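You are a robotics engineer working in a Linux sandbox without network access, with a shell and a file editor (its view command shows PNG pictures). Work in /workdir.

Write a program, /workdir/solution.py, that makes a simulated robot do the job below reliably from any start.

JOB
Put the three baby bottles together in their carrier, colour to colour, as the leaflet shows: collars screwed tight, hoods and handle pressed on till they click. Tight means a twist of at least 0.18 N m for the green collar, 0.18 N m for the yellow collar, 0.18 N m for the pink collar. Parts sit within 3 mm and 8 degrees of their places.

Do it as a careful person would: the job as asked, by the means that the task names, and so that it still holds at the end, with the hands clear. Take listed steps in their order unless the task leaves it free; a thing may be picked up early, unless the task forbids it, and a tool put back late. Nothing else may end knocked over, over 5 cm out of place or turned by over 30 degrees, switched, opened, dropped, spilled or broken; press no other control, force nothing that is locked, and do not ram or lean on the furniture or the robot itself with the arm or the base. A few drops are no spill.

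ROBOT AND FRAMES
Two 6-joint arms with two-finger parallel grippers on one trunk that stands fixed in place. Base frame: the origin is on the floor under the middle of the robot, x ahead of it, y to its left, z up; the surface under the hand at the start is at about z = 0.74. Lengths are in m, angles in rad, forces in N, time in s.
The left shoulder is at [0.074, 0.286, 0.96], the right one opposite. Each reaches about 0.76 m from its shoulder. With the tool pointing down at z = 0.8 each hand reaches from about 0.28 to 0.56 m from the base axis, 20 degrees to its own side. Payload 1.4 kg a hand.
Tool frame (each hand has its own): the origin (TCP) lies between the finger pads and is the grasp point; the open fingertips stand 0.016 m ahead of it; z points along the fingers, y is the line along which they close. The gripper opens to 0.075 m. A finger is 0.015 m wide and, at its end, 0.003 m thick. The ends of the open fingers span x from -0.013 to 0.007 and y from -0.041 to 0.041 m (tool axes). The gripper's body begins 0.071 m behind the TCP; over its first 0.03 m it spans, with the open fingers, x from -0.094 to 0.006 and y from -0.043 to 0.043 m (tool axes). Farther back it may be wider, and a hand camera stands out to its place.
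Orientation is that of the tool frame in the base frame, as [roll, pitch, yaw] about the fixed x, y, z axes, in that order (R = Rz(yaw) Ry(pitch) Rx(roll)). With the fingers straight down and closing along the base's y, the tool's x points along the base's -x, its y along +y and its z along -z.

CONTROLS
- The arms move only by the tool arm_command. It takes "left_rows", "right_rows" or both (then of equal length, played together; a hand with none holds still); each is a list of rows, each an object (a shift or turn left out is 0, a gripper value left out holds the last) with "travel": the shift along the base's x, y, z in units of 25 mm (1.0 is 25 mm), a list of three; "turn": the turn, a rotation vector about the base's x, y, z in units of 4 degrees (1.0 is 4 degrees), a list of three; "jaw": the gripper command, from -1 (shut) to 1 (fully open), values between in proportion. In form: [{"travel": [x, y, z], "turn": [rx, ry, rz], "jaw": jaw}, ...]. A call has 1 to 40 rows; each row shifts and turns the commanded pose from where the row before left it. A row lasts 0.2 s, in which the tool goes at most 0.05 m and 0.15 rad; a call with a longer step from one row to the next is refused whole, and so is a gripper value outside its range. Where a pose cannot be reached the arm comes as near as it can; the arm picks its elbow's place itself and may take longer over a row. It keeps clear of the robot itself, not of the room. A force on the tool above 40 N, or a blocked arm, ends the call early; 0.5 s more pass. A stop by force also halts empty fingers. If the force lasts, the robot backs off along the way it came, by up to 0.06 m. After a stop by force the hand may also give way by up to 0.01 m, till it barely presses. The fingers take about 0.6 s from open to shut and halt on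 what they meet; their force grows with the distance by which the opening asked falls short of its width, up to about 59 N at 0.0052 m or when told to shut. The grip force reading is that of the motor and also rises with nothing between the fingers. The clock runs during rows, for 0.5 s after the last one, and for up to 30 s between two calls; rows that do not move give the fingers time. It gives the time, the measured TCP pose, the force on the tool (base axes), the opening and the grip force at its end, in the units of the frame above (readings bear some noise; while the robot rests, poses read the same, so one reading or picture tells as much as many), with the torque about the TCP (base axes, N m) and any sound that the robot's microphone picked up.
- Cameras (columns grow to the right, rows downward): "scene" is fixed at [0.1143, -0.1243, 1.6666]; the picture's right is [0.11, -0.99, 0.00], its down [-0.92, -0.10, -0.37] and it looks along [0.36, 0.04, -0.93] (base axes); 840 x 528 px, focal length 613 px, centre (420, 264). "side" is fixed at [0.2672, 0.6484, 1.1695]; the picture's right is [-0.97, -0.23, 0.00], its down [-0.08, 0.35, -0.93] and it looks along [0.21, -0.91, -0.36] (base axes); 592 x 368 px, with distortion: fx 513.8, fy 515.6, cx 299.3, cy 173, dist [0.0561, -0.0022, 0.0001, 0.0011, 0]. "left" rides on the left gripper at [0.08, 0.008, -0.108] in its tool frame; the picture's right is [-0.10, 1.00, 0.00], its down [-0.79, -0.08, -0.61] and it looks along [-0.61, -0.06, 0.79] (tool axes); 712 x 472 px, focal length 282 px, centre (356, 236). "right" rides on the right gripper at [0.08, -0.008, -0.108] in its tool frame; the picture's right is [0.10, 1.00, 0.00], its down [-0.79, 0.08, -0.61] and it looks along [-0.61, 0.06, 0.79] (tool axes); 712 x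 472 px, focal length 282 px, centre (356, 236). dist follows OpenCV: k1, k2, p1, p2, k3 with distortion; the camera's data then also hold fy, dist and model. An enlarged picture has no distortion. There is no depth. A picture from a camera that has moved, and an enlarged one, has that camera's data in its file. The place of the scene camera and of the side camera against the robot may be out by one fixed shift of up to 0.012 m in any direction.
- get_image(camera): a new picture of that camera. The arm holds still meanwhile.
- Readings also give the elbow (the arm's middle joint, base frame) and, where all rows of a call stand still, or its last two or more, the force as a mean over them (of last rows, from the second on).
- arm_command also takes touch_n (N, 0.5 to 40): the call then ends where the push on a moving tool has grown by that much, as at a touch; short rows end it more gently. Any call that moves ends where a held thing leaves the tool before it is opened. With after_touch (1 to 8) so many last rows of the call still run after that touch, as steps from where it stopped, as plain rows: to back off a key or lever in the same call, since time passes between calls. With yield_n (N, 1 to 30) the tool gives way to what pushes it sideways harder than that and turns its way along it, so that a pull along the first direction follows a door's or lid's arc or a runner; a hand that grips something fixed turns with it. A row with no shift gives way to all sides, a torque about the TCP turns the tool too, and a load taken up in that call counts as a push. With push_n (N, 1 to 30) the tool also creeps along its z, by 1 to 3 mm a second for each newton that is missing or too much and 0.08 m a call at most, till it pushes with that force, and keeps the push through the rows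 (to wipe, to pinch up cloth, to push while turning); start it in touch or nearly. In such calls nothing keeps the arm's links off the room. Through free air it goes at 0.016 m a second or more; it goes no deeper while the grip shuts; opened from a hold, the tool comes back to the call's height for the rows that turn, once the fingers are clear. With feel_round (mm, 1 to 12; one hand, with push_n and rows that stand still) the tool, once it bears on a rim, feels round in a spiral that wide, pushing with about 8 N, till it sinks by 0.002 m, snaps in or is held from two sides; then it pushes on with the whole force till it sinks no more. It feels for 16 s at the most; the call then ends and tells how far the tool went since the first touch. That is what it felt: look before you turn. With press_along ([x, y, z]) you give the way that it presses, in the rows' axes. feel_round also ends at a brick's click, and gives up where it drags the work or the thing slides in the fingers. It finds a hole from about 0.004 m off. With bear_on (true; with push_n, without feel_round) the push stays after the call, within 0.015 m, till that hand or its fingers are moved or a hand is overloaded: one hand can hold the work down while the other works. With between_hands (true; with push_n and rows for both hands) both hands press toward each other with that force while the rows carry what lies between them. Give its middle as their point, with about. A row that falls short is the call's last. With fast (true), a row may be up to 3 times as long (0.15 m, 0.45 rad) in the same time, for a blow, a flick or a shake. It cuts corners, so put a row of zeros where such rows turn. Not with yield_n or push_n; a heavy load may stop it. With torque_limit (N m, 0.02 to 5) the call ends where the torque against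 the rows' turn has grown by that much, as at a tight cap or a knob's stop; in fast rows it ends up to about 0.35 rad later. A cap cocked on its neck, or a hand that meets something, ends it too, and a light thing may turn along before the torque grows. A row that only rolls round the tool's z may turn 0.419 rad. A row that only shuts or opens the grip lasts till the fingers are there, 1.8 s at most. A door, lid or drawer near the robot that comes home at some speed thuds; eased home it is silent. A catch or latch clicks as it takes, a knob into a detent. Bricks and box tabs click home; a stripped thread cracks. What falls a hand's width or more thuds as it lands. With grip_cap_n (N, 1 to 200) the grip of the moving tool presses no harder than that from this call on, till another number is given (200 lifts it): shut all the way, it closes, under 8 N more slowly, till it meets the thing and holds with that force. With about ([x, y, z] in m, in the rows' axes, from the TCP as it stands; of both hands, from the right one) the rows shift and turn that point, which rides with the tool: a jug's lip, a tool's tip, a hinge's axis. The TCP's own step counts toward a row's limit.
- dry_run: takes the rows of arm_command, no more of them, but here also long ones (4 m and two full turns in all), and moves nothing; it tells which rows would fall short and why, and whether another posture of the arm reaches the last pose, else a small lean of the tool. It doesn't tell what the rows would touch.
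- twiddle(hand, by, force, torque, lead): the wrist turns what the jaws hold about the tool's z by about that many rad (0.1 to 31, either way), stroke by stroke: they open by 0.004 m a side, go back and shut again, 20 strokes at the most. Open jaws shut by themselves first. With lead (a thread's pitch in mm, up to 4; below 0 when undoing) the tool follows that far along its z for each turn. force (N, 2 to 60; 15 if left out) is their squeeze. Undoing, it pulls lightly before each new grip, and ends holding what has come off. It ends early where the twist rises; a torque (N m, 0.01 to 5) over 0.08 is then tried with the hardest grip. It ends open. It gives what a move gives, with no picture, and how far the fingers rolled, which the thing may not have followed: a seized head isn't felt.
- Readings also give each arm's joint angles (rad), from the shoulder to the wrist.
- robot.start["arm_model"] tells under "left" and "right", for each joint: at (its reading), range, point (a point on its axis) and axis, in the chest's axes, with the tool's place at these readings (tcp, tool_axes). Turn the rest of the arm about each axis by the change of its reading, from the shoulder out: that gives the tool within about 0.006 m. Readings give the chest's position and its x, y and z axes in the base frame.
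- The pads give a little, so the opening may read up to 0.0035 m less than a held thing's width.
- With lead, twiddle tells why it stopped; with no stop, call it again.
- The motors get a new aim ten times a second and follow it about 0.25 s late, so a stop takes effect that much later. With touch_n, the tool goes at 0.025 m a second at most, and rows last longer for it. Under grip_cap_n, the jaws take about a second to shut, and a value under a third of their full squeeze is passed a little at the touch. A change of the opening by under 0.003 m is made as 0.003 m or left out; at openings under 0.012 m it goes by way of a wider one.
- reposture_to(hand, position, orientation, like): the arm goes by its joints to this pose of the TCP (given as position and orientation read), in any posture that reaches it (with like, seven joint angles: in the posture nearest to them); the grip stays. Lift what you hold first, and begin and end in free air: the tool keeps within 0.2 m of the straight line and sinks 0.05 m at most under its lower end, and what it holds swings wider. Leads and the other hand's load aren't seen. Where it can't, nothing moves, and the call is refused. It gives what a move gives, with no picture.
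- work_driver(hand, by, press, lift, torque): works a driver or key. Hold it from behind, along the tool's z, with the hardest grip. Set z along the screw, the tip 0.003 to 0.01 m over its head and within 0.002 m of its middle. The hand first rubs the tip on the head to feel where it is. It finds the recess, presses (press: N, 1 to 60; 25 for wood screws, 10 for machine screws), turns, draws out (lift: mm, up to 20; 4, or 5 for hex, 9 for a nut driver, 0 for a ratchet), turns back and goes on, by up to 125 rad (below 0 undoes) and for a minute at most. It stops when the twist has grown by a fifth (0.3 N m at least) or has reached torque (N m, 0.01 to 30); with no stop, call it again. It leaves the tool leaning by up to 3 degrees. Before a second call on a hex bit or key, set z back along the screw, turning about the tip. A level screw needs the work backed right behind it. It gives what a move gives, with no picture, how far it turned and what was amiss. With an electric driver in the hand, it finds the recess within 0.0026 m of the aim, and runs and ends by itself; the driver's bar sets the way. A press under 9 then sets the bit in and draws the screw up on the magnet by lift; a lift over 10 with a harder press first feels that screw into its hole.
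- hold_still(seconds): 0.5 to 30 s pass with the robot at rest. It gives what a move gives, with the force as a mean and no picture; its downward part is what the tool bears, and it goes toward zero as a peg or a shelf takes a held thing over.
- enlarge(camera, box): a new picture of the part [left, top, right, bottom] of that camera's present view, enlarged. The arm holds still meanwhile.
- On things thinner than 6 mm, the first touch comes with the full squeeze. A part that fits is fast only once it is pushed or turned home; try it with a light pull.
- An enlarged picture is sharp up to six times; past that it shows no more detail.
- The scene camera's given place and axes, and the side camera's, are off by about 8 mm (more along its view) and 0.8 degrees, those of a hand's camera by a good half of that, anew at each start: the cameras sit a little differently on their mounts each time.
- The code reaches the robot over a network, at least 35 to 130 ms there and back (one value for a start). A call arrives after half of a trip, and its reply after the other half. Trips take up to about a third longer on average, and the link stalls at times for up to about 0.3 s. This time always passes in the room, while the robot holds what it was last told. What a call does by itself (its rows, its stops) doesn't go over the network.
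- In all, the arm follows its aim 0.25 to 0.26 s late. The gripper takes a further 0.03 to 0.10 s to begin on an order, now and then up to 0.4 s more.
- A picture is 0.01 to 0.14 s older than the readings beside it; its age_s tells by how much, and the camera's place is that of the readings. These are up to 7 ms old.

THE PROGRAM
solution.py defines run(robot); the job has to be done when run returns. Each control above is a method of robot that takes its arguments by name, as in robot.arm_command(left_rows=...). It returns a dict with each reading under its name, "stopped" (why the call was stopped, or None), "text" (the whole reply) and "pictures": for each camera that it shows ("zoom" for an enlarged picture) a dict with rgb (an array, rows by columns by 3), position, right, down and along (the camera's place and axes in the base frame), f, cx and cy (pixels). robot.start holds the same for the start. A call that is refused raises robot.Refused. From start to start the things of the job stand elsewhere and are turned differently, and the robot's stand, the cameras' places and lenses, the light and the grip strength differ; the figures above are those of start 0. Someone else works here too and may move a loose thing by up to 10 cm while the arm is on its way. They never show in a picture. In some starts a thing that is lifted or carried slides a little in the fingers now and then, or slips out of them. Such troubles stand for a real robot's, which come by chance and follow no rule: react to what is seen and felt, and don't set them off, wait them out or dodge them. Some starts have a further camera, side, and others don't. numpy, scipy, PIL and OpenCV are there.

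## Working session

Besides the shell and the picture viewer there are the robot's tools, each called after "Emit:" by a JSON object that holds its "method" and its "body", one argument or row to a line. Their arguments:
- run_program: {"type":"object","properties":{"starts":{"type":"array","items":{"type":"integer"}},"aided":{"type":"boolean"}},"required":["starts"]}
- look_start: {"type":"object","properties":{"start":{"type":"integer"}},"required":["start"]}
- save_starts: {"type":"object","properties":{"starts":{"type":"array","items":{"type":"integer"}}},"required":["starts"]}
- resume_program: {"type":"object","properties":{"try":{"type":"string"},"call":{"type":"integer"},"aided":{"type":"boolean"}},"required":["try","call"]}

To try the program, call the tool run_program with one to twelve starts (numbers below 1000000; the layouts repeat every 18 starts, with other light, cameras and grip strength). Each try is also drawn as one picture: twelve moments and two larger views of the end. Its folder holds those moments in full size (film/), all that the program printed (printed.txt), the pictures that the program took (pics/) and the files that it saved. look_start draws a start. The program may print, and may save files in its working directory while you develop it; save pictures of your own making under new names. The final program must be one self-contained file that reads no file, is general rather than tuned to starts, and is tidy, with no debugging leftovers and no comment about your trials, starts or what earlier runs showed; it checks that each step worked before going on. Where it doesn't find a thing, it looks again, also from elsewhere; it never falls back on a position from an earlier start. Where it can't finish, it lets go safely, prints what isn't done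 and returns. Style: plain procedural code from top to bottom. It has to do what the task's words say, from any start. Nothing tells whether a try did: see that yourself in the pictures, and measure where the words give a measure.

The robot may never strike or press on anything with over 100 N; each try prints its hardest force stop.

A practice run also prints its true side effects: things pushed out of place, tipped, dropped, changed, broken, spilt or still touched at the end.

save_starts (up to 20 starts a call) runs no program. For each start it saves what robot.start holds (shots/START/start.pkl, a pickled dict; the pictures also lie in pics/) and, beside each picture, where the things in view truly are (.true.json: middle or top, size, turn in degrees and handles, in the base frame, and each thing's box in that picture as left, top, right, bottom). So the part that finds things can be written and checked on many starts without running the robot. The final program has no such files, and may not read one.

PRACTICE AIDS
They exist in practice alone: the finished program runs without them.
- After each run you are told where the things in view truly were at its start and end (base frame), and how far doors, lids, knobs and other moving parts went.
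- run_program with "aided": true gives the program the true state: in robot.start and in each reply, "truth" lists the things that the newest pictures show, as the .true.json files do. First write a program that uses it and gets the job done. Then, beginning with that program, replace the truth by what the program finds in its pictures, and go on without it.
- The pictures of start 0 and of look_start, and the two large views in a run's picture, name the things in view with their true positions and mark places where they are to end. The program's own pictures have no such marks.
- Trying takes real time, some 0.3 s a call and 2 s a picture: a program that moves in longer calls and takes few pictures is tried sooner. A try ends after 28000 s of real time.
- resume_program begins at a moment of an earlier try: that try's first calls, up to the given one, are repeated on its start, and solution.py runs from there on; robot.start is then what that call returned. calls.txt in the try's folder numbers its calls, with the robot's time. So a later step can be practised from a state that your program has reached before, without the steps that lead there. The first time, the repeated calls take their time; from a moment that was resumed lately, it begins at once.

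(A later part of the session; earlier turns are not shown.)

```bash
cd /workdir; cat src/g_plan.py
```

```text
from f_find import *
# ---------------------------------------------------------------- choosing routes

def swing(hand, A, B):
    """Poses from A to B with every joint turning evenly."""
    a, b = posture(hand, np.array([A, B]))['angles']
    return tool_at(hand, np.linspace(a, b, int((abs(b - a) * [1, 1, 1, 0.6, 0.6, 0.4]).max() / 0.04) + 2))


def way_cost(room, poses, body, least):
    """The length of a way, with a surcharge where it is tight."""
    gap, exposed = survey_poses(room, poses, body)
    if gap.min() < least:
        return np.inf
    steps = np.linalg.norm(np.diff(spread(poses, np.array([[0, 0, 0], [0, 0, -0.2], [0.1, 0, -0.1]])), axis=0), axis=2).max(1)
    return steps @ (1 + 25 * ramp(gap, 0.045, 0) ** 2 + 30 * exposed)[1:]


def ways_up(room, T, body):
    """Straight ways from a pose into more open space, as (cost, poses)."""
    hand = room['hand']
    least = min(survey_poses(room, T[None], body)[0][0] - 0.003, 0.01)
    slack = min(reach_slack(hand, T[None])[0], 0.002)
    ways = [(0.0, T[None])]
    for rise, back in itertools.product((0, 0.03, 0.06, 0.1, 0.14, 0.18, 0.24), (0, 0.02, 0.07, 0.14)):
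        top = pose(rise * UP - back * level(heading(hand, T[:3, 3]))) @ T
        poses = between(T, top, np.linspace(0, 1, int(np.hypot(rise, back) / 0.016) + 2))
        if rise + back and reach_slack(hand, poses).min() > slack - 0.001:
            ways.append((way_cost(room, poses, body, least), poses))
    return [way for way in ways if np.isfinite(way[0])]


def paced(room, poses, body):
    """Thins out the poses of a way, one for each row, so that the hand goes faster the more room it has."""
    pace = np.clip(0.9 * survey_poses(room, poses, body)[0][1:], 0.012, 0.043)
    rows = np.cumsum(np.maximum(np.linalg.norm(np.diff(poses[:, :3, 3], axis=0), axis=1) / pace,
                                np.linalg.norm(rotvec(poses[1:, :3, :3] @ poses[:-1, :3, :3].transpose(0, 2, 1)), axis=1) / pace / 3))
    if not len(rows):
        return poses
    marks = np.interp(np.linspace(0, rows[-1], int(rows[-1]) + 2)[1:], np.r_[0, rows], np.arange(len(poses)))
    return np.array([between(poses[int(mark)], poses[int(np.ceil(mark))], [mark % 1])[0] for mark in marks])


def route(hand, goal, body):
    """Poses that take a hand to the goal clear of everything, or None."""
    room, start = room_for(hand), tool_pose(hand)
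    least = min(survey_poses(room, np.array([start, goal]), body)[0].min() - 0.003, 0.01)
    if survey_poses(room, goal[None], body)[0][0] < 0.001 or reach_slack(hand, goal[None])[0] < -0.003:
        return None
    perch = hand_at(hand, (heading(hand, start[:3, 3]) + heading(hand, goal[:3, 3])) / 2, 0.42, 1.15, 55 * DEG)
    choices = []
    for (up_cost, up), (down_cost, down) in itertools.product(ways_up(room, start, body), ways_up(room, goal, body)):
        for stops in ([up[-1], down[-1]], [up[-1], perch, down[-1]]):
            length = np.linalg.norm(np.diff(np.array(stops)[:, :3, 3], axis=0), axis=1).sum()
            choices.append((up_cost + down_cost, length, up, stops, down))
    best_cost, best = np.inf, None
    for number, (cost, length, up, stops, down) in enumerate(sorted(choices, key=lambda choice: choice[0] + choice[1])):
        if cost + length > best_cost - 0.1 or (number > 60 and best is not None):
            break
        across = np.concatenate([swing(hand, A, B) for A, B in zip(stops, stops[1:])])
        if survey_poses(room, across[::5], body)[0].min() > least:
            cost += way_cost(room, across, body, least)
            if cost < best_cost:
                best_cost, best = cost, (up, across, down[::-1])
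    job['route'] = (number, best_cost)  # DEV
    return best and np.concatenate([paced(room, leg, body) for leg in best if len(leg) > 1])


def hand_at(hand, angle, distance, height, tilt):
    """A tool pose in line with the arm."""
    return pose(arm_base(hand) * [1, 1, 0] + distance * level(angle) + height * UP, leaning(angle, tilt))


def rest_pose(hand):
    return hand_at(hand, 42 * DEG * SIDE[hand], 0.25, 1.02, 10 * DEG)


# ---------------------------------------------------------------- choosing grips

TILTS = np.arange(15, 73, 3) * DEG
TURNS = np.arange(-70, 71, 10) * DEG
FINGERTIP = np.array([6.5, 0, 16.5]) * MM   # the lowest corner of a leaning finger


def make_grips(rows):
    """From the fingertips' height above the part's foot in mm, the squeeze in N and the opening that is read in mm."""
    return {kind: {'tip': tip * MM, 'force': force, 'width': width * MM, 'open': min(2 * SHAPES[kind]['radius'] + 0.018, 0.075),
                   'along': 0.0, 'tilts': TILTS} for kind, (tip, force, width) in rows.items()}


GRIPS = make_grips({'bottle': (62, 20, 46), 'vent': (6, 12, 33), 'teat': (8.5, 9, 20), 'collar': (2.5, 25, 43.7),
                    'hood': (3, 15, 42), 'handle': (160, 35, 28.5)})
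# these reach farther and into tighter places, but only do for moving a part on the table
HIGH_GRIPS = make_grips({'bottle': (78, 20, 46), 'vent': (13.8, 12, 15.5), 'teat': (24, 9, 8), 'collar': (11, 25, 39),
                         'hood': (28, 10, 36), 'handle': (120, 35, 13)})
LYING_GRIP_AT = {'bottle': 58 * MM, 'vent': 9 * MM, 'teat': 8 * MM, 'collar': 6 * MM, 'hood': 12 * MM, 'handle': 125 * MM}


def upright(part):
    return part_pose(part)[2, 2] > 0.85


def lying(part):
    return abs(part_pose(part)[2, 2]) <= 0.85


def heights(part):
    return apply(part_pose(part), part_points(part))[:, 2]


def perched(part):
    """Whether a vent or teat is on a bottle, where the usual grip would take hold of what is under it too."""
    return part['kind'] in ('vent', 'teat') and part_pose(part)[2, 3] > TABLE + 0.08


def grips_for(part):
    kind = part['kind']
    if upright(part):
        return [HIGH_GRIPS[kind]] if perched(part) else [GRIPS[kind], HIGH_GRIPS[kind]]
    along = LYING_GRIP_AT[kind]
    middle = apply(part_pose(part), along * UP)[2]
    width = HIGH_GRIPS[kind]['width'] if kind == 'handle' else GRIPS[kind]['width']
    return [dict(GRIPS[kind], along=along, tip=max(heights(part).min() + 0.004 - middle, -0.013), width=width, tilts=np.arange(-36, 55, 6) * DEG)]


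def grip_point(part, grip):
    """The point from which a grip's height counts."""
    T = part_pose(part)
    return apply(T, grip['along'] * UP) + (T[:3, 2] - UP) * grip['tip'] * upright(part)


def headroom(part, grip):
    """How far the fingers must rise from a grip to be clear above the part."""
    return heights(part).max() - grip_point(part, grip)[2] - grip['tip'] + 0.012


def grasp_pose(point, grip, yaw, tilt):
    """The tool pose that takes a part with its grip point here."""
    R = leaning(yaw, tilt)
    depth, rise = -4 * np.cos(2 * tilt) * MM, max(0, -11.5 * np.sin(tilt)) * MM
    return pose(point + (grip['tip'] + rise) * UP + depth * level(yaw) - R @ FINGERTIP, R)


def turns_for(hand, part):
    """The turns from the arm's heading at which the fingers can close on a part."""
    if not lying(part):
        return TURNS
    T = part_pose(part)
    return (np.arctan2(T[1, 2], T[0, 2]) - heading(hand, T[:3, 3]) + [0, np.pi]) % (2 * np.pi) - np.pi


def pose_costs(room, poses, body, lift, margin=0.003):
    """How awkward each tool pose is; it must be clear of everything and within reach, also when raised by lift."""
    slack, high = (reach_slack(room['hand'], raised(poses, height)) for height in (0, lift))
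    slack = np.minimum(slack, reach_slack(room['hand'], raised(poses, min(lift, 0.05))))
    costs, fit = np.full(len(poses), np.inf), slack > 0.005
    if fit.any():
        gap, exposed = survey_poses(room, poses[fit], body)
        tight = 0.012 / np.maximum(gap, MM) + 0.008 / np.maximum(slack[fit], MM)
        costs[fit] = np.where(gap > margin, tight + 20 * exposed + 3 * (high[fit] < 0.004), np.inf)
    return costs


def grasp_costs(room, point, grip, lift, turns=TURNS):
    """The cost of gripping at a place for each tilt (rows) and each turn from the arm's heading (columns)."""
    poses = np.array([grasp_pose(point, grip, heading(room['hand'], point) + turn, tilt) for tilt in grip['tilts'] for turn in turns])
    costs = pose_costs(room, poses, hand_points(grip['open']), lift).reshape(-1, len(turns))
    return costs + 2 * (grip['tilts'][:, None] - 30 * DEG) ** 2 + 0.5 * turns ** 2


def taking_costs(part, grip, leave_out=(), later=False):
    """The costs of taking a part with either hand, raised near grips that have already failed where it is."""
    point, costs = grip_point(part, grip), {}
    for hand in HANDS:
        turns = turns_for(hand, part)
        costs[hand] = grasp_costs(room_for(hand, [part, *leave_out], True, later), point, grip, headroom(part, grip) + 0.013, turns)
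        for balk in part['balks']:
            if balk['hand'] == hand and np.linalg.norm(balk['place'] - middle_of(part)) < 0.02:
                costs[hand] += 1 + 4 * np.exp(-((grip['tilts'][:, None] - balk['tilt']) / 0.2) ** 2 - ((turns - balk['turn']) / 0.4) ** 2)
    return costs


def taking_cost(part, leave_out=(), later=False):
    return min(costs.min() for grip in grips_for(part) for costs in taking_costs(part, grip, leave_out, later).values())


def can_take(part, leave_out=()):
    return np.isfinite(taking_cost(part, leave_out))


def seat_point(seat):
    return apply(part_pose(seat['base']), seat['at'])


def room_at(seat, hand):
    return room_for(hand, [seat['base']] if seat['base']['kind'] != 'carrier' else [], True)


def placing_costs(seat, grip):
    return {hand: grasp_costs(room_at(seat, hand), seat_point(seat), grip, seat['lift']) for hand in HANDS}


def best_carry(taking, placing):
    """The cheapest hand and tilt for both ends of a carry, with the turn for taking."""
    options = [{'cost': taking[hand][i].min() + placing[hand][i].min(), 'hand': hand, 'tilt': tilt, 'turn': TURNS[taking[hand][i].argmin()]}
               for hand in HANDS for i, tilt in enumerate(TILTS)]
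    return min(options, key=lambda option: option['cost'])


def longest_stroke(collar, bottle):
    """The hand, tilt and two turns between which a collar on its bottle can be twisted farthest."""
    options = []
    for hand, costs in taking_costs(collar, GRIPS['collar'], [bottle]).items():
        for i, first, last in itertools.product(range(len(TILTS)), range(len(TURNS)), range(len(TURNS))):
            if 0 < first - last <= 9:
                options.append({'cost': costs[i, last:first + 1].max() - 3 * (TURNS[first] - TURNS[last]), 'hand': hand,
                                'tilt': TILTS[i], 'turn': TURNS[first], 'span': TURNS[first] - TURNS[last]})
    return min(options, key=lambda option: option['cost'])


def upright_tilt(local):
    """The tool's tilt at which a part that it holds at this local pose stands upright."""
    return np.arctan2(-local[0, 2], -local[2, 2])


def hold_pose(local, foot, yaw):
    """The tool pose that stands a part, held at this local pose, upright with its foot here."""
    R = leaning(yaw, upright_tilt(local))
    R = turn_onto(R @ local[:3, 2], UP) @ R
    return pose(foot - R @ local[:3, 3], R)


def in_hand(part):
    return inverse(tool_pose(part['holder'])) @ part_pose(part)


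def holding_costs(part, grip, seat, yaws):
    """How awkward it is to stand a held part on its seat with the hand coming from each of these headings."""
    poses = np.array([hold_pose(in_hand(part), seat_point(seat), yaw) for yaw in yaws])
    return pose_costs(room_at(seat, part['holder']), poses, hand_points(grip['open']), seat['lift'], 0.0005)


def hidden_shares(hand, poses, points, parts):
    """For each tool pose, what share of the points other parts hide from the hand's camera."""
    eyes = np.repeat((poses @ job['mount'][hand]['T'])[:, :3, 3], len(points), axis=0)
    hidden = np.zeros(len(eyes), bool)
    for part, shape, _, foot, axis in solids(all_frames()):
        if part not in parts:
            hidden |= covers(shape, foot, axis, np.tile(points, (len(poses), 1)), eyes, 0)
    return hidden.reshape(len(poses), -1).mean(1)


def best_yaw(part, grip, seat):
    """The heading from which a held part is easiest to stand on its seat, and stays in the camera's sight."""
    hand, yaws = part['holder'], heading(part['holder'], seat_point(seat)) + TURNS
    poses = np.array([hold_pose(in_hand(part), seat_point(seat), yaw) for yaw in yaws])
    hidden = hidden_shares(hand, poses, seat_point(seat) + part_points(part)[::3], [part, seat['base']])
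    return yaws[(holding_costs(part, grip, seat, yaws) + 0.5 * TURNS ** 2 + 1.5 * hidden).argmin()]


def free_spots(part, avoid):
    """Free places on the table, away from a point, from which both hands can take a part later on, as (cost, place)."""
    rooms, grip = [room_for(hand, [part], True, True) for hand in HANDS], GRIPS[part['kind']]
    grid = np.array(list(itertools.product(np.arange(0.26, 0.6, 0.02), np.arange(-0.3, 0.31, 0.02), [TABLE])))
    gap = gap_to_parts(rooms[0], grid + 0.005 * UP)
    inside = -(grid[:, :2] @ job['patch'][:, :2].T + job['patch'][:, 2]).max(1)
    rank = np.linalg.norm(grid[:, :2] - [0.38, 0], axis=1) - 10 * gap
    free = (gap > SHAPES[part['kind']]['radius'] + 0.012) & (inside > 0.02) & (np.linalg.norm((grid - avoid)[:, :2], axis=1) > 0.1)
    spots = []
    for spot in grid[free][np.argsort(rank[free])]:
        if len(spots) < 16 and all(np.linalg.norm(spot - other) > 0.035 for _, other in spots):
            spots.append((sum(np.minimum(grasp_costs(room, spot, grip, 0.05).min(1), 8).mean() for room in rooms), spot))
    return spots


def best_set_down(hand, part, local, spots):
    """Where and how to set a held part down, as upright as the hand can hold it: (cost, tool pose, place)."""
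    points, ideal, shape = apply(local, part_points(part)), upright_tilt(local), SHAPES[part['kind']]
    limits = np.array([(-90, 90), (-42, 66), (-36, 57), (-30, 51), (-24, 45), (-15, 36)]) * DEG
    options = []
    for (cost, spot), turn, lean in itertools.product(spots, np.arange(-100, 101, 20) * DEG, np.unique(np.clip(ideal, *limits.T)) - ideal):
        yaw = heading(hand, spot) + turn
        T = turn_about(spot, lean * np.cross(level(yaw), UP)) @ hold_pose(local, spot, yaw)
        T = raised(T, TABLE - min(apply(T, points)[:, 2].min(), apply(T, FINGER)[:, 2].min() - 0.001))
        options.append((cost + 0.5 * turn ** 2 + 8 * abs(lean) * shape['height'] / shape['radius'], T, spot))
    if not options:
        return np.inf, None, None
    body = np.r_[hand_points(GRIPS[part['kind']]['open']), points[::3]]
    costs = pose_costs(room_for(hand, [part], True), np.array([T for _, T, _ in options]), body, 0.04) + [cost for cost, _, _ in options]
    return (costs.min(),) + options[costs.argmin()][1:]


def best_shift(part, spots):
    """The cheapest way to take a part and stand it on one of the spots."""
    options = [{'cost': np.inf}]
    for grip in grips_for(part):
        for hand, costs in taking_costs(part, grip).items():
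            point, turns = grip_point(part, grip), turns_for(hand, part)
            for i, j in np.argwhere(np.isfinite(costs)):
                if lying(part) or j == costs[i].argmin():
                    local = inverse(grasp_pose(point, grip, heading(hand, point) + turns[j], grip['tilts'][i])) @ part_pose(part)
                    options.append({'cost': costs[i, j] + best_set_down(hand, part, local, spots)[0] + 4 * (grip is HIGH_GRIPS[part['kind']]),
                                    'hand': hand, 'grip': grip, 'tilt': grip['tilts'][i], 'turn': turns[j]})
    return min(options, key=lambda option: option['cost'])


def sweep_poses(part, hand, side, turn, tilt, length):
    """Tool poses in which the flat side of the shut fingers pushes a part sideways over the table."""
    middle, points = middle_of(part), apply(part_pose(part), part_points(part))
    yaw = heading(hand, middle) + turn
    R = leaning(yaw, tilt) @ rot(UP * side * 90 * DEG)
    tip = np.r_[middle[:2], TABLE + 0.008] + 0.0055 * level(yaw) + ((points - middle) @ R[:, 0]).min() * R[:, 0]
    return np.array([pose(tip + step * R[:, 0] - R @ FINGERTIP, R) for step in np.arange(-0.012, length + MM, 0.012)])


def best_sweep(part, leave_out=()):
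    """How best to push a part that no hand can take to where one can: (cost, what sweep_poses takes), or None."""
    rooms = {hand: room_for(hand, [part, *leave_out], True) for hand in HANDS}
    points, options = apply(part_pose(part), part_points(part)), []
    for hand, side, turn, length in itertools.product(HANDS, (-1, 1), np.arange(-20, 21, 5) * DEG, (0.036, 0.06, 0.084)):
        ways = {tilt: sweep_poses(part, hand, side, turn, tilt, length) for tilt in TILTS[7:17]}
        cost, tilt = min((pose_costs(rooms[hand], poses, hand_points(0), 0.03, 0).max(), tilt) for tilt, poses in ways.items())
        shifts = ways[tilt][1:, :3, 3] - ways[tilt][1, :3, 3]
        if np.isfinite(cost) and gap_to_parts(rooms[hand], points + shifts[1:, None]).min() > 0.004:
            cost += min(grasp_costs(rooms[taker], grip_point(part, grip) + shifts[-1], grip, 0.04, turns_for(taker, part)).min() + 4 * i
                        for taker in HANDS for i, grip in enumerate(grips_for(part)))
            options.append((cost + 10 * length, (hand, side, turn, tilt, length)))
    job['options'] = options  # DEV
    return min((option for option in options if np.isfinite(option[0])), default=None)


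def can_sweep(part, leave_out=()):
    return best_sweep(part, leave_out) is not None


def best_lookout(hand, parts, middle):
    """Poses from which an idle hand's camera sees the parts well, and from the side of the working hand's."""
    mount, poses, costs = job['mount'][hand], [], []
    for turn, tilt, roll, distance in itertools.product(range(-45, 46, 15), (3, 18, 33), (-70, 0, 70), (0.13, 0.19, 0.27)):
        R = leaning(heading(hand, middle) + turn * DEG, tilt * DEG) @ rot(UP * roll * DEG)
        poses.append(pose(middle - distance * R @ mount['T'][:3, 2], R))
        costs.append(0.6 * (roll != 0))
    poses, costs = (np.array(values)[reach_slack(hand, np.array(poses)) > 0.01] for values in (poses, costs))
    gap, exposed = survey_poses(room_for(hand), poses, hand_points(0.075))
    frames, ahead = all_frames(), unit((middle - camera_frame(OTHER[hand])[0][:3, 3]) * [1, 1, 0])
    costs += 3 * hidden_shares(hand, poses, middle + block(*[(-10, 0, 10)] * 3), parts) + 20 * exposed - 10 * gap
    costs -= np.linalg.norm(np.cross((poses @ mount['T'])[:, :3, 2], ahead), axis=1)
    pieces, options = solids(frames), []
    for i in [i for i in np.argsort(costs) if gap[i] > 0.02][:40]:
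        view = dict(mount, T=poses[i] @ mount['T'], rgb=np.zeros(tuple(mount['size'][::-1]) + (0,)))
        there = dict(frames, **{hand: (poses[i], frames[hand][1])})
        counts = [sum(len(edge['points']) for _, edge in visible_edges(view, part, there, pieces)) for part in parts]
        options.append((costs[i] - np.log(np.add(counts, 2)).mean(), i))
    return [poses[i] for _, i in sorted(options)[:3]]


# For each kind of part, in mm: how far above its seat it first meets its base, passes over it, and should be able to go;
# the gap at which it is lined up, how much of the joint a close look takes in, and how far it may seem beside and above its place
SEATS = {'bottle': (20, 20, 60, 4, 65, 4, 9), 'handle': (18, 18, 180, 3, 80, 2.5, 4), 'vent': (11, 11, 50, 2.4, 45, 1.5, 2.8),
         'teat': (4, 4, 45, 2.4, 45, 0.9, 2.8), 'collar': (9.1, 42, 70, 2.4, 50, 1.6, 2.8), 'hood': (7.5, 38, 70, 2.4, 55, 2, 2.8)}


def make_seat(kind, base, colour=None):
    """Where a part of this kind belongs on its base."""
    at = ON_BOTTLE[kind] * UP if kind in ON_BOTTLE else RING_AT.get(colour, PEG_AT)
    return dict(zip(('meets', 'clears', 'lift', 'gap', 'sight', 'play', 'proud'), np.array(SEATS[kind]) * MM),
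                base=base, at=at, clicks=job['clicks'])


def clicked(seat):
    return job['clicks'] > seat['clicks']
```

```bash
cd /workdir; cat src/h_hands.py
```

```text
from g_plan import *
# ---------------------------------------------------------------- taking, carrying and letting go

def travel(hand, goal, width=None):
    """Takes a hand to the goal by a clear route, and on the way its jaws to a width. True if it got there."""
    way = route(hand, goal, body_of(hand, max(width or 0, opening(hand))))
    dev('travel' if way is not None else 'NO ROUTE', hand, goal[:3, 3], job.get('route'), None if way is None else len(way))  # DEV
    if way is None or move(hand, way, 0.045, jaw=None if width is None else jaw_for(width)):
        return False
    return distance_to(hand, goal) < 0.015


def lift(hand, height):
    return move(hand, [raised(tool_pose(hand), height)], 0.01)


def rest(hand):
    """Takes a hand out of the way."""
    for _ in range(3):
        if np.linalg.norm((tool_pose(hand) - rest_pose(hand))[:3, 3]) < 0.04 or travel(hand, rest_pose(hand), 0.075):
            return
        lift(hand, 0.04)
    raise RuntimeError(f'the {hand} hand finds no way back')


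def watch(hand, parts, middle):
    """Brings an idle hand's camera to bear on the parts."""
    return any(travel(hand, T, 0.075) for T in best_lookout(hand, parts, middle))


def holds(hand, grip):
    return opening(hand) > 0.6 * grip['width'] and job['reply'][hand + '_gripper_force'] > 1


def sight_of(part):
    """How much a picture must take in to show a part with some room round it."""
    return 0.025 + 0.6 * SHAPES[part['kind']]['height']


def forget(part):
    """The part isn't where it was thought to be, and has to be found again."""
    dev('FORGET', part['name'], part_pose(part)[:3, 3])  # DEV
    pass_to(part, None)
    part['loose'] = True
    job['parts'].remove(part)


def balk(part, carry):
    """Notes a grip that has failed."""
    dev('BALK', part['name'], carry['hand'], part['fit'], job['reply']['stopped'])  # DEV
    part['balks'].append(dict(carry, place=middle_of(part)))


def reach_round(part, grip, carry):
    """Brings the open fingers round a part. False if that has to be planned anew."""
    hand, above = carry['hand'], headroom(part, grip)

    def goal(height):
        point, turns = grip_point(part, grip), turns_for(hand, part)
        return raised(grasp_pose(point, grip, heading(hand, point) + turns[abs(turns - carry['turn']).argmin()], carry['tilt']), height)

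    rest(OTHER[hand])
    if not travel(hand, goal(above + 0.013), grip['open']):
        balk(part, carry)
        return False
    if review(*look([hand])):
        return False
    if not shows(part) and not look_at([part], [hand], middle_of(part), sight_of(part)):
        watch(OTHER[hand], [part], middle_of(part))
        if not look_at([part], [OTHER[hand]], middle_of(part), sight_of(part)):
            part['guesses'] = [part_pose(part)]
            forget(part)
            return False
    if not move(hand, [goal(above), goal(0.006)], 0.01) and look_at([part], [hand], grip_point(part, grip) + grip['tip'] * UP, 0.06):
        come_onto(hand, goal(0))
        dev('at', part['name'], hand, 'tilt %.0f turn %.0f' % (carry['tilt'] / DEG, carry['turn'] / DEG), 'miss', (goal(0) - tool_pose(hand))[:3, 3] * 1e3, '%.2f' % part['fit'])  # DEV
        if distance_to(hand, goal(0)) < 0.0035:
            return True
    balk(part, carry)
    lift(hand, above)
    return False


def see_held(part, cameras):
    """Finds how a part sits in the fingers, however it may have slid. False if it isn't there."""
    for slide in (0.001, 0.004, 0.01):
        loosen(part, [slide] * 3 + [20 * slide] * 2 + [0], pivot_of(part))
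        if look_at([part], cameras, middle_of(part), sight_of(part)):
            return True
    return False


def lift_clear(part):
    """Lifts a held part straight up till it is clear of what it stood on or in."""
    room, points = room_for(part['holder']), apply(part_pose(part), part_points(part))
    clear = (height for height in np.arange(0.03, 0.08, 0.01) if gap_to_parts(room, points + height * UP).min() > 0.008)
    return lift(part['holder'], next(clear, 0.03))


def take(part, grip, carry):
    """Picks a part up. True if it is then in the fingers."""
    hand = carry['hand']
    if not reach_round(part, grip, carry):
        return False
    start, place, widest = tool_pose(hand), part_pose(part), grip['width'] + 0.006 if upright(part) else 0.075
    set_jaws(hand, 0, grip_cap_n=grip['force'])
    if not holds(hand, grip) or opening(hand) > widest:
        balk(part, carry)
    else:
        loosen(part, [0.0015, 0.0015, 0.0003, 0.02, 0.02, 0])
        pass_to(part, hand)
        if not lift_clear(part) and holds(hand, grip) and see_held(part, [hand]):
            dev('held', in_hand(part)[:3, 3] * 1e3, part_pose(part)[:2, 2] / DEG, opening(hand), '%.2f' % part['fit'])  # DEV
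            return True
        if holds(hand, grip):
            move(hand, [raised(start, 0.002)], 0.006)
    dev('NOT HELD', part['name'], opening(hand), job['reply'][hand + '_gripper_force'], part['fit'])  # DEV
    let_go(hand, part, grip)
    lift(hand, 0.04)
    part['guesses'] = [place]
    forget(part)
    return False


def let_go(hand, part, grip):
    pass_to(part, None)
    set_jaws(hand, min(max(opening(hand), grip['width']) + 0.014, grip['open']))


def set_down(part, grip, spots):
    """Stands a held part on a free spot of the table, to be found again there or wherever it has slipped to."""
    hand = part['holder']
    while spots and holds(hand, grip):
        cost, goal, spot = best_set_down(hand, part, in_hand(part), spots)
        dev('set down', cost, spot)  # DEV
        spots = [other for other in spots if other[1] is not spot] if np.isfinite(cost) else []
        if np.isfinite(cost) and travel(hand, raised(goal, 0.03)) and holds(hand, grip):
            see_held(part, [hand])
            creep(hand, raised(best_set_down(hand, part, in_hand(part), [(0, spot)])[1], 0.001))
            part['guesses'] = [pose(spot)]
            break
    else:
        if holds(hand, grip):
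            move(hand, [raised(tool_pose(hand), TABLE - heights(part).min())], 0.005, touch_n=8)
    let_go(hand, part, grip)
    lift(hand, np.clip(heights(part).max() - tool_pose(hand)[2, 3] + 0.04, 0.04, 0.1))
    forget(part)


def sweep(part):
    """Pushes a part that no hand can take to where one can. False if there is no way to."""
    best = best_sweep(part)
    dev('SWEEP', part['name'], best, checkpoint='sweep')  # DEV
    if best:
        hand = best[1][0]
        rest(OTHER[hand])
        set_jaws(hand, 0, grip_cap_n=15)
        if travel(hand, raised(sweep_poses(part, *best[1])[0], 0.03)) and not review(*look([hand])):
            look_at([part], [hand], middle_of(part), 0.06)
            poses = sweep_poses(part, *best[1])
            move(hand, [raised(poses[0], 0.006)], 0.01)
            come_onto(hand, poses[0])
            dev('sweep from', (tool_pose(hand) - poses[0])[:3, 3] * 1e3, part['fit'])  # DEV
            move(hand, poses[1:], 0.006)
            dev('sweep to', (tool_pose(hand) - poses[-1])[:3, 3] * 1e3, job['reply'][hand + '_ft_force'])  # DEV
            move(hand, [poses[-2], raised(poses[-2], 0.03)], 0.01)
            part['guesses'] = [pose((poses[-1] - poses[1])[:3, 3]) @ part_pose(part)]
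            forget(part)
        rest(hand)
    return best is not None


def off_seat(part, seat):
    """How far a part is beside its seat, how far above it, and how much it leans."""
    T = part_pose(part)
    miss = T[:3, 3] - seat_point(seat)
    return np.linalg.norm(miss[:2]), miss[2], np.arccos(min(T[2, 2], 1))


def look_at_seat(part, seat, reach):
    """Looks at a part and its base from two sides."""
    middle = part_pose(part)[:3, 3] + 0.005 * UP
    return look_at([part, seat['base']], HANDS, middle, reach)


def over_seat(part, seat, height):
    """The tool pose that holds a part upright at this height over its seat."""
    return hold_pose(in_hand(part), seat_point(seat) + height * UP, seat['yaw'])


def has_room(part, grip, seat):
    """Whether the hand can stand a part on its seat as it now sits in the fingers."""
    if not np.isfinite(holding_costs(part, grip, seat, [seat['yaw']])[0]): dev('NO ROOM', part['name'], upright_tilt(in_hand(part)) / DEG)  # DEV
    return np.isfinite(holding_costs(part, grip, seat, [seat['yaw']])[0])


def bring_over(part, grip, seat):
    """Carries a held part to just over its seat, and has the other hand watch. False if that doesn't work out."""
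    hand = part['holder']
    for _ in range(3):
        seat['yaw'] = best_yaw(part, grip, seat)
        if not has_room(part, grip, seat):
            return False
        arrived = travel(hand, over_seat(part, seat, seat['clears'] + 0.018))
        if not holds(hand, grip):
            dev('LOST', part['name'], part_pose(part)[:3, 3])  # DEV
            return False
        if arrived:
            watch(OTHER[hand], [part, seat['base']], seat_point(seat) + seat['meets'] * UP)
            loosen(seat['base'], [0.001, 0.001, 0, 0, 0, 0.01 * (seat['base']['kind'] == 'carrier')])
            loosen(part, [0.001] * 3 + [0.02, 0.02, 0], pivot_of(part))
            if look_at_seat(part, seat, 0.09) and has_room(part, grip, seat):
                return True
        dev('NOT OVER', arrived, part['fit'], seat['base']['fit'])  # DEV
        if not see_held(part, [hand]):
            return False
        look_at([seat['base']], HANDS)
        if any(review(*look([camera])) for camera in HANDS) or not arrived or not has_room(part, grip, seat):
            rest(OTHER[hand])
    return False


def line_up(part, grip, seat, tolerance):
    """Brings a held part right over its seat, all but touching. True when it is there."""
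    hand = part['holder']
    aside, above, _ = off_seat(part, seat)
    if aside > 0.003:
        settle(hand, over_seat(part, seat, above), 0.003, 2)
    for attempt in range(8):
        if not has_room(part, grip, seat):
            return False
        home_in(hand, over_seat(part, seat, seat['meets'] + seat['gap']), in_hand(part)[:3, 3])
        if clicked(seat):
            return True
        if not holds(hand, grip):
            dev('LOST', part['name'], part_pose(part)[:3, 3])  # DEV
            return False
        loosen(part, [0.0002] * 3 + [0.004, 0.004, 0], pivot_of(part))
        loosen(seat['base'], [0.0003, 0.0003, 0, 0, 0, 0])
        dev('  pre', (part_pose(part)[:3, 3] - seat_point(seat) - seat['meets'] * UP) * 1e3, quiet=True)  # DEV
        seen = look_at_seat(part, seat, seat['sight'])
        aside, above, lean = off_seat(part, seat)
        dev('  off', (part_pose(part)[:3, 3] - seat_point(seat) - seat['meets'] * UP) * 1e3, '%.1f' % (lean / DEG), seen, '%.2f %.2f' % (part['fit'], seat['base']['fit']))  # DEV
        if seen and aside < tolerance * (1 + attempt / 8) and above - seat['meets'] < seat['gap'] + 0.002 and lean < 3 * DEG:
            return True
        if not seen and not see_held(part, HANDS):
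            return False
    return False


def places_on(seat):
    return [pose(seat_point(seat) + height * UP) for height in (0, seat['meets'])]


def sits(part, seat):
    """Looks whether a part that was let go sits properly on its seat."""
    part['guesses'] = places_on(seat)
    for doubt in (1, 3):
        put_at(part, pose(seat_point(seat)), doubt * np.array([0.0015, 0.0015, 0.003, 0.05, 0.05, 0]))
        if look_at_seat(part, seat, seat['sight']):
            aside, above, lean = off_seat(part, seat)
            good = aside < seat['play'] and abs(above) < seat['proud'] and lean < 5 * DEG
            dev('sits' if good else 'ASKEW', part['name'], '%.1f %.1f %.1f' % (aside * 1e3, above * 1e3, lean / DEG), '%.2f' % part['fit'], truth=part)  # DEV
            return good
    forget(part)
    return False


def drop_on(part, grip, seat):
    """Lets a light part fall the last bit onto its seat. True if it then sits there."""
    if not line_up(part, grip, seat, 0.00055):
        return False
    let_go(part['holder'], part, grip)
    return sits(part, seat)


def lower_into(part, grip, seat, height):
    """Lowers a held part into or onto its seat, to this height above it. True if it got there."""
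    hand = part['holder']
    for _ in range(4):
        if not line_up(part, grip, seat, 0.0009):
            return False
        move(hand, [over_seat(part, seat, height)], 0.004)
        loosen(part, [0.001] * 3 + [0.02, 0.02, 0], pivot_of(part))
        loosen(seat['base'], [0.001, 0.001, 0, 0, 0, 0.01])
        look_at_seat(part, seat, seat['sight'])
        above = off_seat(part, seat)[1]
        dev('lowered', '%.1f' % (above * 1e3), job['reply'][hand + '_ft_force'])  # DEV
        if clicked(seat) or above < height + 0.005 and holds(hand, grip):
            return True
        lift(hand, seat['meets'] + seat['gap'] - above + 0.004)
    return False
```

```bash
cd /workdir; cat src/a_base.py src/d_motion.py src/e_room.py
```

```text
"""Assembles three baby bottles in their carrier with two arms and their cameras."""
import itertools

import cv2
import numpy as np
from scipy.linalg import expm
from scipy.spatial import ConvexHull, cKDTree
from scipy.spatial.transform import Rotation

MM = 0.001
DEG = np.pi / 180
TABLE = 0.74
UP = np.array([0.0, 0.0, 1.0])
HANDS = ('left', 'right')
SIDE = {'left': 1, 'right': -1}
OTHER = {'left': 'right', 'right': 'left'}

def dev(*a, **k): return job['dev'](*a, **k) if 'dev' in job else None  # DEV
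job = {}  # the robot, its last reply, the parts and the running estimate of where everything is


# ---------------------------------------------------------------- geometry

def unit(v):
    return v / np.maximum(np.linalg.norm(v, axis=-1, keepdims=True), 1e-12)


def rot(vector):
    return Rotation.from_rotvec(vector).as_matrix()


def rotvec(R):
    return Rotation.from_matrix(R).as_rotvec()


def skew(v):
    return np.array([[0, -v[2], v[1]], [v[2], 0, -v[0]], [-v[1], v[0], 0]])


def pose(p, R=np.eye(3)):
    T = np.eye(4)
    T[:3, :3], T[:3, 3] = R, p
    return T


def inverse(T):
    return pose(-T[:3, :3].T @ T[:3, 3], T[:3, :3].T)


def apply(T, points):
    return points @ T[:3, :3].T + T[:3, 3]


def spread(poses, points):
    """The points as each of many poses carries them."""
    return points @ poses[:, :3, :3].transpose(0, 2, 1) + poses[:, None, :3, 3]


def raised(T, height):
    return pose(UP * height) @ T


def level(angle):
    """The level direction with this heading."""
    return np.array([np.cos(angle), np.sin(angle), 0.0])


def turn_onto(a, b):
    """The shortest turn that takes the direction a to b."""
    axis = np.cross(a, b) + [1e-9, 0, 0]
    return rot(unit(axis) * np.arctan2(np.linalg.norm(axis), a @ b))


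def turn_about(point, turn):
    R = rot(turn)
    return pose(point - R @ point, R)


def screw(twist):
    """The motion that a twist (shift, turn) makes."""
    M = np.zeros((4, 4))
    M[:3, :3], M[:3, 3] = skew(twist[3:]), twist[:3]
    return expm(M)


def adjoint(T):
    """Carries twists from the frame T to the frame that T is given in."""
    A = np.zeros((6, 6))
    A[:3, :3] = A[3:, 3:] = T[:3, :3]
    A[:3, 3:] = skew(T[:3, 3]) @ T[:3, :3]
    return A


def leaning(yaw, tilt):
    """Tool axes with the fingers leaning from straight down towards the heading yaw."""
    return rot(UP * yaw) @ rot([0, -tilt, 0]) @ np.diag([-1.0, 1.0, -1.0])


def between(A, B, shares):
    """Poses on the straight way from A to B."""
    poses = np.tile(np.eye(4), (len(shares), 1, 1))
    poses[:, :3, 3] = A[:3, 3] + np.outer(shares, B[:3, 3] - A[:3, 3])
    poses[:, :3, :3] = rot(np.outer(shares, rotvec(B[:3, :3] @ A[:3, :3].T))) @ A[:3, :3]
    return poses


def line(A, B, shift, turn):
    """Poses from A (left out) to B in steps no longer than shift and turn."""
    size = max(np.linalg.norm(B[:3, 3] - A[:3, 3]) / shift, np.linalg.norm(rotvec(B[:3, :3] @ A[:3, :3].T)) / turn)
    count = int(size) + 1
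    return between(A, B, np.arange(1, count + 1) / count)


# ---------------------------------------------------------------- the arms

UPPER_ARM, FOREARM, ELBOW_BEND = 0.264, 0.2522, 0.2402
JOINT_LOW = np.array([-2.5, -1.536, 0.24, -1.536, -1.536, -2.059])
JOINT_HIGH = np.array([2.5, 2.059, 3.054, 1.536, 1.536, 2.059])


def arm_base(hand):
    return np.array([0.06, 0.3 * SIDE[hand], 0.96])


def heading(hand, point):
    x, y = (point - arm_base(hand))[:2]
    return np.arctan2(y, x)


def posture(hand, T):
    """Joint places, axes and angles for one or many tool poses, and how much farther the arm could stretch."""
    x, z, tcp = T[..., :3, 0], T[..., :3, 2], T[..., :3, 3]
    base = arm_base(hand) + 0 * tcp
    wrist = tcp - 0.1664 * z - 0.0438 * x
    out = unit((wrist - base) * [1, 1, 0])
    across = np.cross(UP, out)
    sideways = (z * across).sum(-1)
    ahead = unit(z - sideways[..., None] * across)
    under = np.cross(across, ahead)
    shoulder, knuckle = base + 0.02 * out, wrist - 0.074 * ahead
    span = knuckle - shoulder
    length = np.linalg.norm(span, axis=-1)
    bend = np.arccos(np.clip((length ** 2 - UPPER_ARM ** 2 - FOREARM ** 2) / (2 * UPPER_ARM * FOREARM), -1, 1))
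    lean = np.arctan2((span * out).sum(-1), span[..., 2]) - np.arctan2(FOREARM * np.sin(bend), UPPER_ARM + FOREARM * np.cos(bend))
    elbow = shoulder + UPPER_ARM * (np.sin(lean)[..., None] * out + np.cos(lean)[..., None] * UP)
    pitch = np.arctan2(-ahead[..., 2], (ahead * out).sum(-1)) - (lean + bend + ELBOW_BEND - np.pi / 2)
    roll = np.arctan2((np.cross(under, x) * z).sum(-1), (under * x).sum(-1))
    angles = np.stack([np.arctan2(out[..., 1], out[..., 0]), lean, bend + ELBOW_BEND, pitch, np.arcsin(sideways), roll], -1)
    return {'hand': hand, 'points': np.stack([base, shoulder, elbow, knuckle, wrist, wrist], -2), 'angles': angles,
            'stretch': UPPER_ARM + FOREARM - length, 'axes': np.stack([UP + 0 * tcp, across, across, across, -under, z], -2)}


def tool_at(hand, angles):
    """The tool pose for one or many sets of joint angles."""
    swing, lean, elbow, pitch, sideways, roll = np.moveaxis(angles, -1, 0)[..., None]
    out = np.cos(swing) * [1, 0, 0] + np.sin(swing) * [0, 1, 0]
    across = np.cos(swing) * [0, 1, 0] - np.sin(swing) * [1, 0, 0]
    upper, fore, ahead, under = (np.sin(slope) * out + np.cos(slope) * UP for slope in
                                 (lean, lean + elbow - ELBOW_BEND, lean + elbow + pitch, lean + elbow + pitch + np.pi / 2))
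    z = np.cos(sideways) * ahead + np.sin(sideways) * across
    y = np.cos(sideways) * across - np.sin(sideways) * ahead
    x, y = np.cos(roll) * under + np.sin(roll) * y, np.cos(roll) * y - np.sin(roll) * under
    tcp = arm_base(hand) + 0.02 * out + UPPER_ARM * upper + FOREARM * fore + 0.074 * ahead + 0.1664 * z + 0.0438 * x
    T = np.zeros(angles.shape[:-1] + (4, 4))
    T[..., :3, :], T[..., 3, 3] = np.stack([x, y, z, tcp], -1), 1
    return T


def within_limits(hand, angles):
    return tool_at(hand, np.clip(angles, JOINT_LOW + 0.01, JOINT_HIGH - 0.01))


def joint_twists(arm):
    return np.c_[np.cross(arm['points'], arm['axes']), arm['axes']]


def turned_by(arm, angles, T):
    """The tool pose T after each joint has turned on by the given angle."""
    before, after = tool_at(arm['hand'], np.array([arm['angles'], arm['angles'] + angles]))
    return after @ inverse(before) @ T


def gravity_load(arm):
    """Rough torque of the arm's own weight on each joint."""
    P, A = np.moveaxis(arm['points'], -2, 0), np.moveaxis(arm['axes'], -2, 0)
    masses = ((1.0, (P[1] + P[2]) / 2, 2), (1.0, (P[2] + P[3]) / 2, 3), (0.5, P[4], 4), (1.0, P[5] + 0.025 * A[5], 6))
    return sum((np.cross(centre - P, -9.8 * mass * UP) * A).sum(-1).T * (np.arange(6) < joints) for mass, centre, joints in masses)


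def read_pose(hand):
    reply = job['reply']
    return pose(reply[hand + '_position'], Rotation.from_euler('xyz', reply[hand + '_orientation']).as_matrix())


def opening(hand):
    return job['reply'][hand + '_width']
from c_estimate import *
# ---------------------------------------------------------------- moving a hand

STIFFNESS = np.array([80.0, 80, 80, 10, 10, 10])       # N m for each radian that a joint trails its command
STICTION = np.array([3, 13, 8, 8, 7, 6]) * 1e-3        # how far it trails before it moves


def trail(hand):
    """By how much each joint trails its command."""
    return posture(hand, job['aim'][hand])['angles'] - posture(hand, read_pose(hand))['angles']


def set_trail(hand, angles):
    """The arm doesn't tell its command; from now on it is taken to lie this far from the joints' readings."""
    job['aim'][hand] = tool_at(hand, posture(hand, read_pose(hand))['angles'] + angles)


def take_reply(reply):
    """Keeps the estimate and the commanded poses in step with what a call has done."""
    before = {hand: posture(hand, read_pose(hand))['angles'] for hand in HANDS}
    job['reply'] = listen(reply)
    for hand in HANDS:
        joints_moved(hand, posture(hand, read_pose(hand))['angles'] - before[hand])
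    if reply['stopped'] or 'heard' in reply or 'short' in reply['text']: dev('REPLY', reply['stopped'], reply.get('heard'), [l[:150] for l in reply['text'].splitlines() if 'short' in l])  # DEV
    if reply['stopped']:
        job['aim'] = {hand: read_pose(hand) for hand in HANDS}
        job['bearing'] = {hand: np.zeros(6) for hand in HANDS}
    return reply['stopped']


def rows_through(hand, aims):
    """Rows that take the command through these poses, in the whole steps that the arm counts in."""
    rows = []
    for aim in aims:
        for goal in line(job['aim'][hand], aim, 0.0495, 0.148):
            T = job['aim'][hand]
            shift, turn = np.round(goal[:3, 3] - T[:3, 3], 4), np.round(rotvec(goal[:3, :3] @ T[:3, :3].T), 3)
            job['aim'][hand] = pose(T[:3, 3] + shift, rot(turn) @ T[:3, :3])
            rows.append({'travel': (shift / 0.025).tolist(), 'turn': (turn / (4 * DEG)).tolist()})
    return rows


def command(hand, aims, jaw=None, **options):
    """Sends the hand's command through these poses. Gives why it was stopped, or None."""
    rows = rows_through(hand, aims)
    if jaw is not None:
        rows[0]['jaw'] = jaw
    for first in range(0, len(rows), 40):
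        if take_reply(job['robot'].arm_command(**{hand + '_rows': rows[first:first + 40]}, **options)):
            break
    return job['reply']['stopped']


def move(hand, goals, step=0.03, push=None, **options):
    """Goes through true tool poses in straight lines, leading each joint by as much as it will trail.
    With push, a twist's counterpart (force, torque about the origin), the hand bears on what it meets."""
    path = [read_pose(hand)]
    for goal in goals:
        path += list(line(path[-1], reading_for(hand, goal), step, min(0.135, 4 * step)))
    arms = [posture(hand, T) for T in path]
    lead = np.clip(trail(hand) - job['bearing'][hand], -STICTION, STICTION)
    aims = []
    for before, arm in zip(arms, arms[1:]):
        turn = arm['angles'] - before['angles']
        lead = np.clip(lead + np.sign(turn) * np.maximum(abs(turn) - 0.0008, 0) * STICTION / 0.004, -STICTION, STICTION)
        bearing = np.zeros(6) if push is None else joint_twists(arm) @ push / STIFFNESS
        aims.append(within_limits(hand, arm['angles'] + lead + bearing))
    job['bearing'][hand] = bearing
    stopped = command(hand, aims, **options)
    if push is None:
        set_trail(hand, np.clip(trail(hand), -STICTION, STICTION))
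    return stopped


def pressing(point, force, torque=0.0):
    """A push straight down through a point, with a torque about the upright."""
    return np.r_[-force * UP, np.cross(point, -force * UP) + torque * UP]


def press(hand, point, force):
    """Bears straight down through a point that the hand touches, for a moment, and lets up again."""
    aim, arm = job['aim'][hand], posture(hand, read_pose(hand))
    give = 1 / STIFFNESS + job['x'][job['arm slot'][hand]][6:12]
    bearing = np.outer([0.25, 0.5, 0.75, 1, 1, 0.75, 0.5, 0.25, 0], give * (joint_twists(arm) @ pressing(point, force)))
    if command(hand, within_limits(hand, arm['angles'] + bearing + np.clip(trail(hand) + bearing, -STICTION, STICTION))):
        command(hand, [aim])
    dev('  press', force, (read_pose(hand) - tool_at(hand, arm['angles']))[:3, 3] * 1e3, job['clicks'], arm['angles'])  # DEV


def distance_to(hand, goal):
    return np.linalg.norm((goal - tool_pose(hand))[:3, 3] * [1, 1, 0.7])


def turn_to(hand, goal):
    return np.linalg.norm(rotvec(goal[:3, :3] @ tool_pose(hand)[:3, :3].T))


def settle(hand, goal, tolerance, tries=3):
    """Corrects the tool's place in free air till it is within tolerance of the goal."""
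    for _ in range(tries):
        if distance_to(hand, goal) > tolerance or turn_to(hand, goal) > 0.02:
            move(hand, [goal], 0.01)


def jaw_for(width):
    return float(np.clip(width / 0.0375 - 1, -1, 1))


def set_jaws(hand, width, **options):
    return command(hand, [job['aim'][hand]], jaw_for(width), **options)


def start_job(robot):
    job.update(robot=robot, reply=robot.start, clicks=0)
    job['aim'] = {hand: read_pose(hand) for hand in HANDS}
    job['bearing'] = {hand: np.zeros(6) for hand in HANDS}
    start_estimate()


def creep(hand, goal):
    """Comes down onto the goal with the four big joints all sliding, which is how they stop most evenly."""
    arm = posture(hand, read_pose(hand))
    way = np.sign(posture(hand, raised(read_pose(hand), 0.01))['angles'] - arm['angles'])
    back = np.r_[1, way[1:4], 0, 0] * [0.006, 0.018, 0.02, 0.02, 0, 0]
    want = posture(hand, reading_for(hand, goal))['angles']  # DEV
    move(hand, [turned_by(arm, back, goal), turned_by(arm, back / 3, goal), turned_by(arm, back / 6, goal), goal], 0.003)
    dev('  creep', hand, np.round(want, 2).tolist(), 'miss', np.round((posture(hand, read_pose(hand))['angles'] - want) * 1e3, 1).tolist(), 'trail', np.round(trail(hand) * 1e3, 1).tolist(), quiet=True)  # DEV
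    set_trail(hand, trail(hand) - 0.4 * abs(np.sign(back)) * (trail(hand) + np.sign(back) * STICTION))


def come_onto(hand, goal):
    """Goes the last bit down to the goal."""
    settle(hand, goal, 0.001, 1)
    for _ in range(4):
        if distance_to(hand, goal) > 0.0018 or turn_to(hand, goal) > 0.045:
            creep(hand, goal)


def home_in(hand, goal, point):
    """Brings a point of the tool to where it lies at the goal, with nudges of the joints that move most finely."""
    creeps = 0
    for _ in range(9):
        T = tool_pose(hand)
        miss = apply(goal, point) - apply(T, point)
        aside = np.linalg.norm(miss[:2])
        dev('  home', miss * 1e3, quiet=True)  # DEV
        far = abs(miss[2]) > 0.0016 or aside > 0.0028 or turn_to(hand, goal) > 0.045
        if far and creeps < 4:
            creep(hand, raised(goal, 0.0008))
            creeps += 1
        elif not far and aside > 0.0004:
            arm = posture(hand, read_pose(hand))
            slopes = np.cross(arm['axes'], apply(T, point) - arm['points'])[:, :2]
            joints = [0 if abs(miss[:2] @ unit(slopes[0])) > 0.0009 else 5, 3]
            turn = np.zeros(6)
            turn[joints] = np.clip(0.8 * np.linalg.lstsq(slopes[joints].T, miss[:2])[0], -0.015, 0.015)
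            command(hand, [within_limits(hand, posture(hand, job['aim'][hand])['angles'] + turn)])
        else:
            return
from d_motion import *
# ---------------------------------------------------------------- room for the hands

AMPLE = 0.05                                     # no gap needs to be wider
PLATE_HALF = np.array([0.115, 0.0525, PLATE])
WORK_HALF_WIDTH = 0.6


def block(xs, ys, zs):
    return np.array(list(itertools.product(xs, ys, zs))) * MM


def skin(corners, spacing):
    """Points spread over the skin of a convex body."""
    points = []
    for a, b, c in corners[ConvexHull(corners).simplices]:
        count = int(2 * max(np.linalg.norm([a - b, b - c, c - a], axis=1)) / spacing) + 1
        points += [a + (b - a) * i / count + (c - a) * j / count for i in range(count + 1) for j in range(count + 1 - i)]
    points = np.r_[corners, points]
    return points[np.union1d(np.unique(np.floor(points / spacing), axis=0, return_index=True)[1], np.arange(len(corners)))]


FINGER = np.concatenate([skin(slab_corners(i), spacing * MM) for i, spacing in enumerate((6, 9, 14, 18))])
BODY = np.concatenate([skin(block((-94, 7), (-46, 46), (-66, -101)), 20 * MM),      # palm
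                       skin(block((-76, -12), (-32, 32), (-101, -140)), 30 * MM),   # motor
                       skin(block((-96, 8), (-48, 48), (-140, -215)), 34 * MM),     # wrist
                       skin(block((-12, 72), (-12, 12), (-116, -132)), 20 * MM),    # camera's stalk
                       skin(block((70, 106), (-23, 23), (-101, -137)), 16 * MM)])   # camera


def hand_points(width):
    finger = FINGER + [0, width / 2, 0]
    return np.r_[BODY, finger, finger * [1, -1, 1]]


def part_points(part):
    """Points over a part's skin, in its own frame."""
    circle = np.array([level(angle) for angle in np.arange(0, 360, 30) * DEG] + [np.zeros(3)])
    points = []
    for name, _, foot in part['pieces']:
        shape = SHAPES[name]
        for i in np.linspace(0, len(shape['radii']) - 1, int(shape['height'] / 0.008) + 2).astype(int):
            points.append(foot + shape['radii'][i] * circle + shape['heights'][i] * UP)
    if part['kind'] == 'carrier':
        points.append(block((-1, 1), (-1, 1), (0, 1)) / MM * PLATE_HALF)
    return np.concatenate(points)


def body_of(hand, width=None):
    """Points over a hand and what it holds, in the tool's frame."""
    loads = [apply(inverse(tool_pose(hand)) @ part_pose(part), part_points(part)) for part in job['parts'] if part['holder'] == hand]
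    return np.concatenate([hand_points(opening(hand) if width is None else width)] + loads)


def forearm_points(hand, poses):
    joints = posture(hand, poses)['points']
    spine = np.r_[np.linspace(joints[:, 2], joints[:, 3], 7), joints[None, :, 4]].transpose(1, 0, 2)
    return (spine[:, :, None] + 0.05 * np.r_[np.eye(3), -np.eye(3)]).reshape(len(poses), -1, 3)


def room_for(hand, leave_out=(), alone=False, later=False):
    """What stands in a hand's way: alone, as if the other arm had gone; later, as if the carrier were full."""
    standing = [part for part in job['parts'] if part['holder'] is None and part not in leave_out]
    pieces = [piece for piece in solids(all_frames()) if piece[0] in standing]
    if later:
        pieces += [(part, SHAPES[kind], colour, foot + ON_BOTTLE.get(kind, 0) * UP, UP)
                   for part, shape, colour, foot, _ in pieces if shape is SHAPES['ring'] for kind in ('bottle', 'hood')]
    T = tool_pose(OTHER[hand])
    arm = np.r_[apply(T, body_of(OTHER[hand])), forearm_points(OTHER[hand], T[None])[0]]
    return {'hand': hand, 'pieces': pieces, 'arm': None if alone else cKDTree(arm),
            'plates': [inverse(part_pose(part)) for part in standing if part['kind'] == 'carrier']}


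def gap_to_parts(room, points):
    """How far each point is from the parts."""
    flat = points.reshape(-1, 3)
    gap = np.full(len(flat), AMPLE)
    low = np.flatnonzero(flat[:, 2] < TABLE + 0.24)
    x, y, z = flat[low].T.copy()
    for _, shape, _, foot, axis in room['pieces']:
        middle = foot + axis * shape['height'] / 2
        size = abs(axis) * shape['height'] / 2 + shape['radius'] * np.sqrt(1.001 - axis ** 2) + AMPLE
        near = low[(abs(x - middle[0]) < size[0]) & (abs(y - middle[1]) < size[1]) & (z < middle[2] + size[2])]
        height = (flat[near] - foot) @ axis
        aside = np.linalg.norm(flat[near] - foot - np.outer(height, axis), axis=1) - np.interp(height, shape['heights'], shape['bulk'])
        gap[near] = np.minimum(gap[near], np.maximum(aside, abs(height - shape['height'] / 2) - shape['height'] / 2))
    for plate in room['plates']:
        near = low[z < TABLE + AMPLE]
        gap[near] = np.minimum(gap[near], (abs(apply(plate, flat[near])) - PLATE_HALF).max(1))
    return gap.reshape(points.shape[:-1])


def survey_poses(room, poses, body):
    """For each tool pose: its gap to the parts and the other arm, and how much of it is low down beyond the kit's patch."""
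    points = spread(poses, body)
    gap = gap_to_parts(room, points).min(1)
    trunk_front = 0.1 + 0.062 * ramp(points[..., 2], 1.04, 0.96)
    gap = np.min([gap, (points[..., 0] - trunk_front).min(1), WORK_HALF_WIDTH - abs(points[..., 1]).max(1),
                  points[:, :len(BODY), 2].min(1) - TABLE], axis=0)
    if room['arm']:
        own = np.concatenate([points[:, ::3], forearm_points(room['hand'], poses)], 1)
        gap = np.minimum(gap, room['arm'].query(own, distance_upper_bound=AMPLE + 0.025)[0].min(1) - 0.025)
    outside = (points[:, ::2, :2] @ job['patch'][:, :2].T + job['patch'][:, 2]).max(-1)
    return gap, (ramp(outside, 0.005, 0.04) * ramp(points[:, ::2, 2] - TABLE, 0.26, 0.03) ** 2).mean(1)


def mark_patch():
    """Notes the patch of table that the kit covers; beyond it other things stand."""
    points = np.concatenate([apply(part_pose(part), part_points(part))[::7, :2] for part in job['parts']]).astype(np.float32)
    job['patch'] = ConvexHull(cv2.approxPolyDP(cv2.convexHull(points * 1000), 5, True)[:, 0] * MM).equations
```

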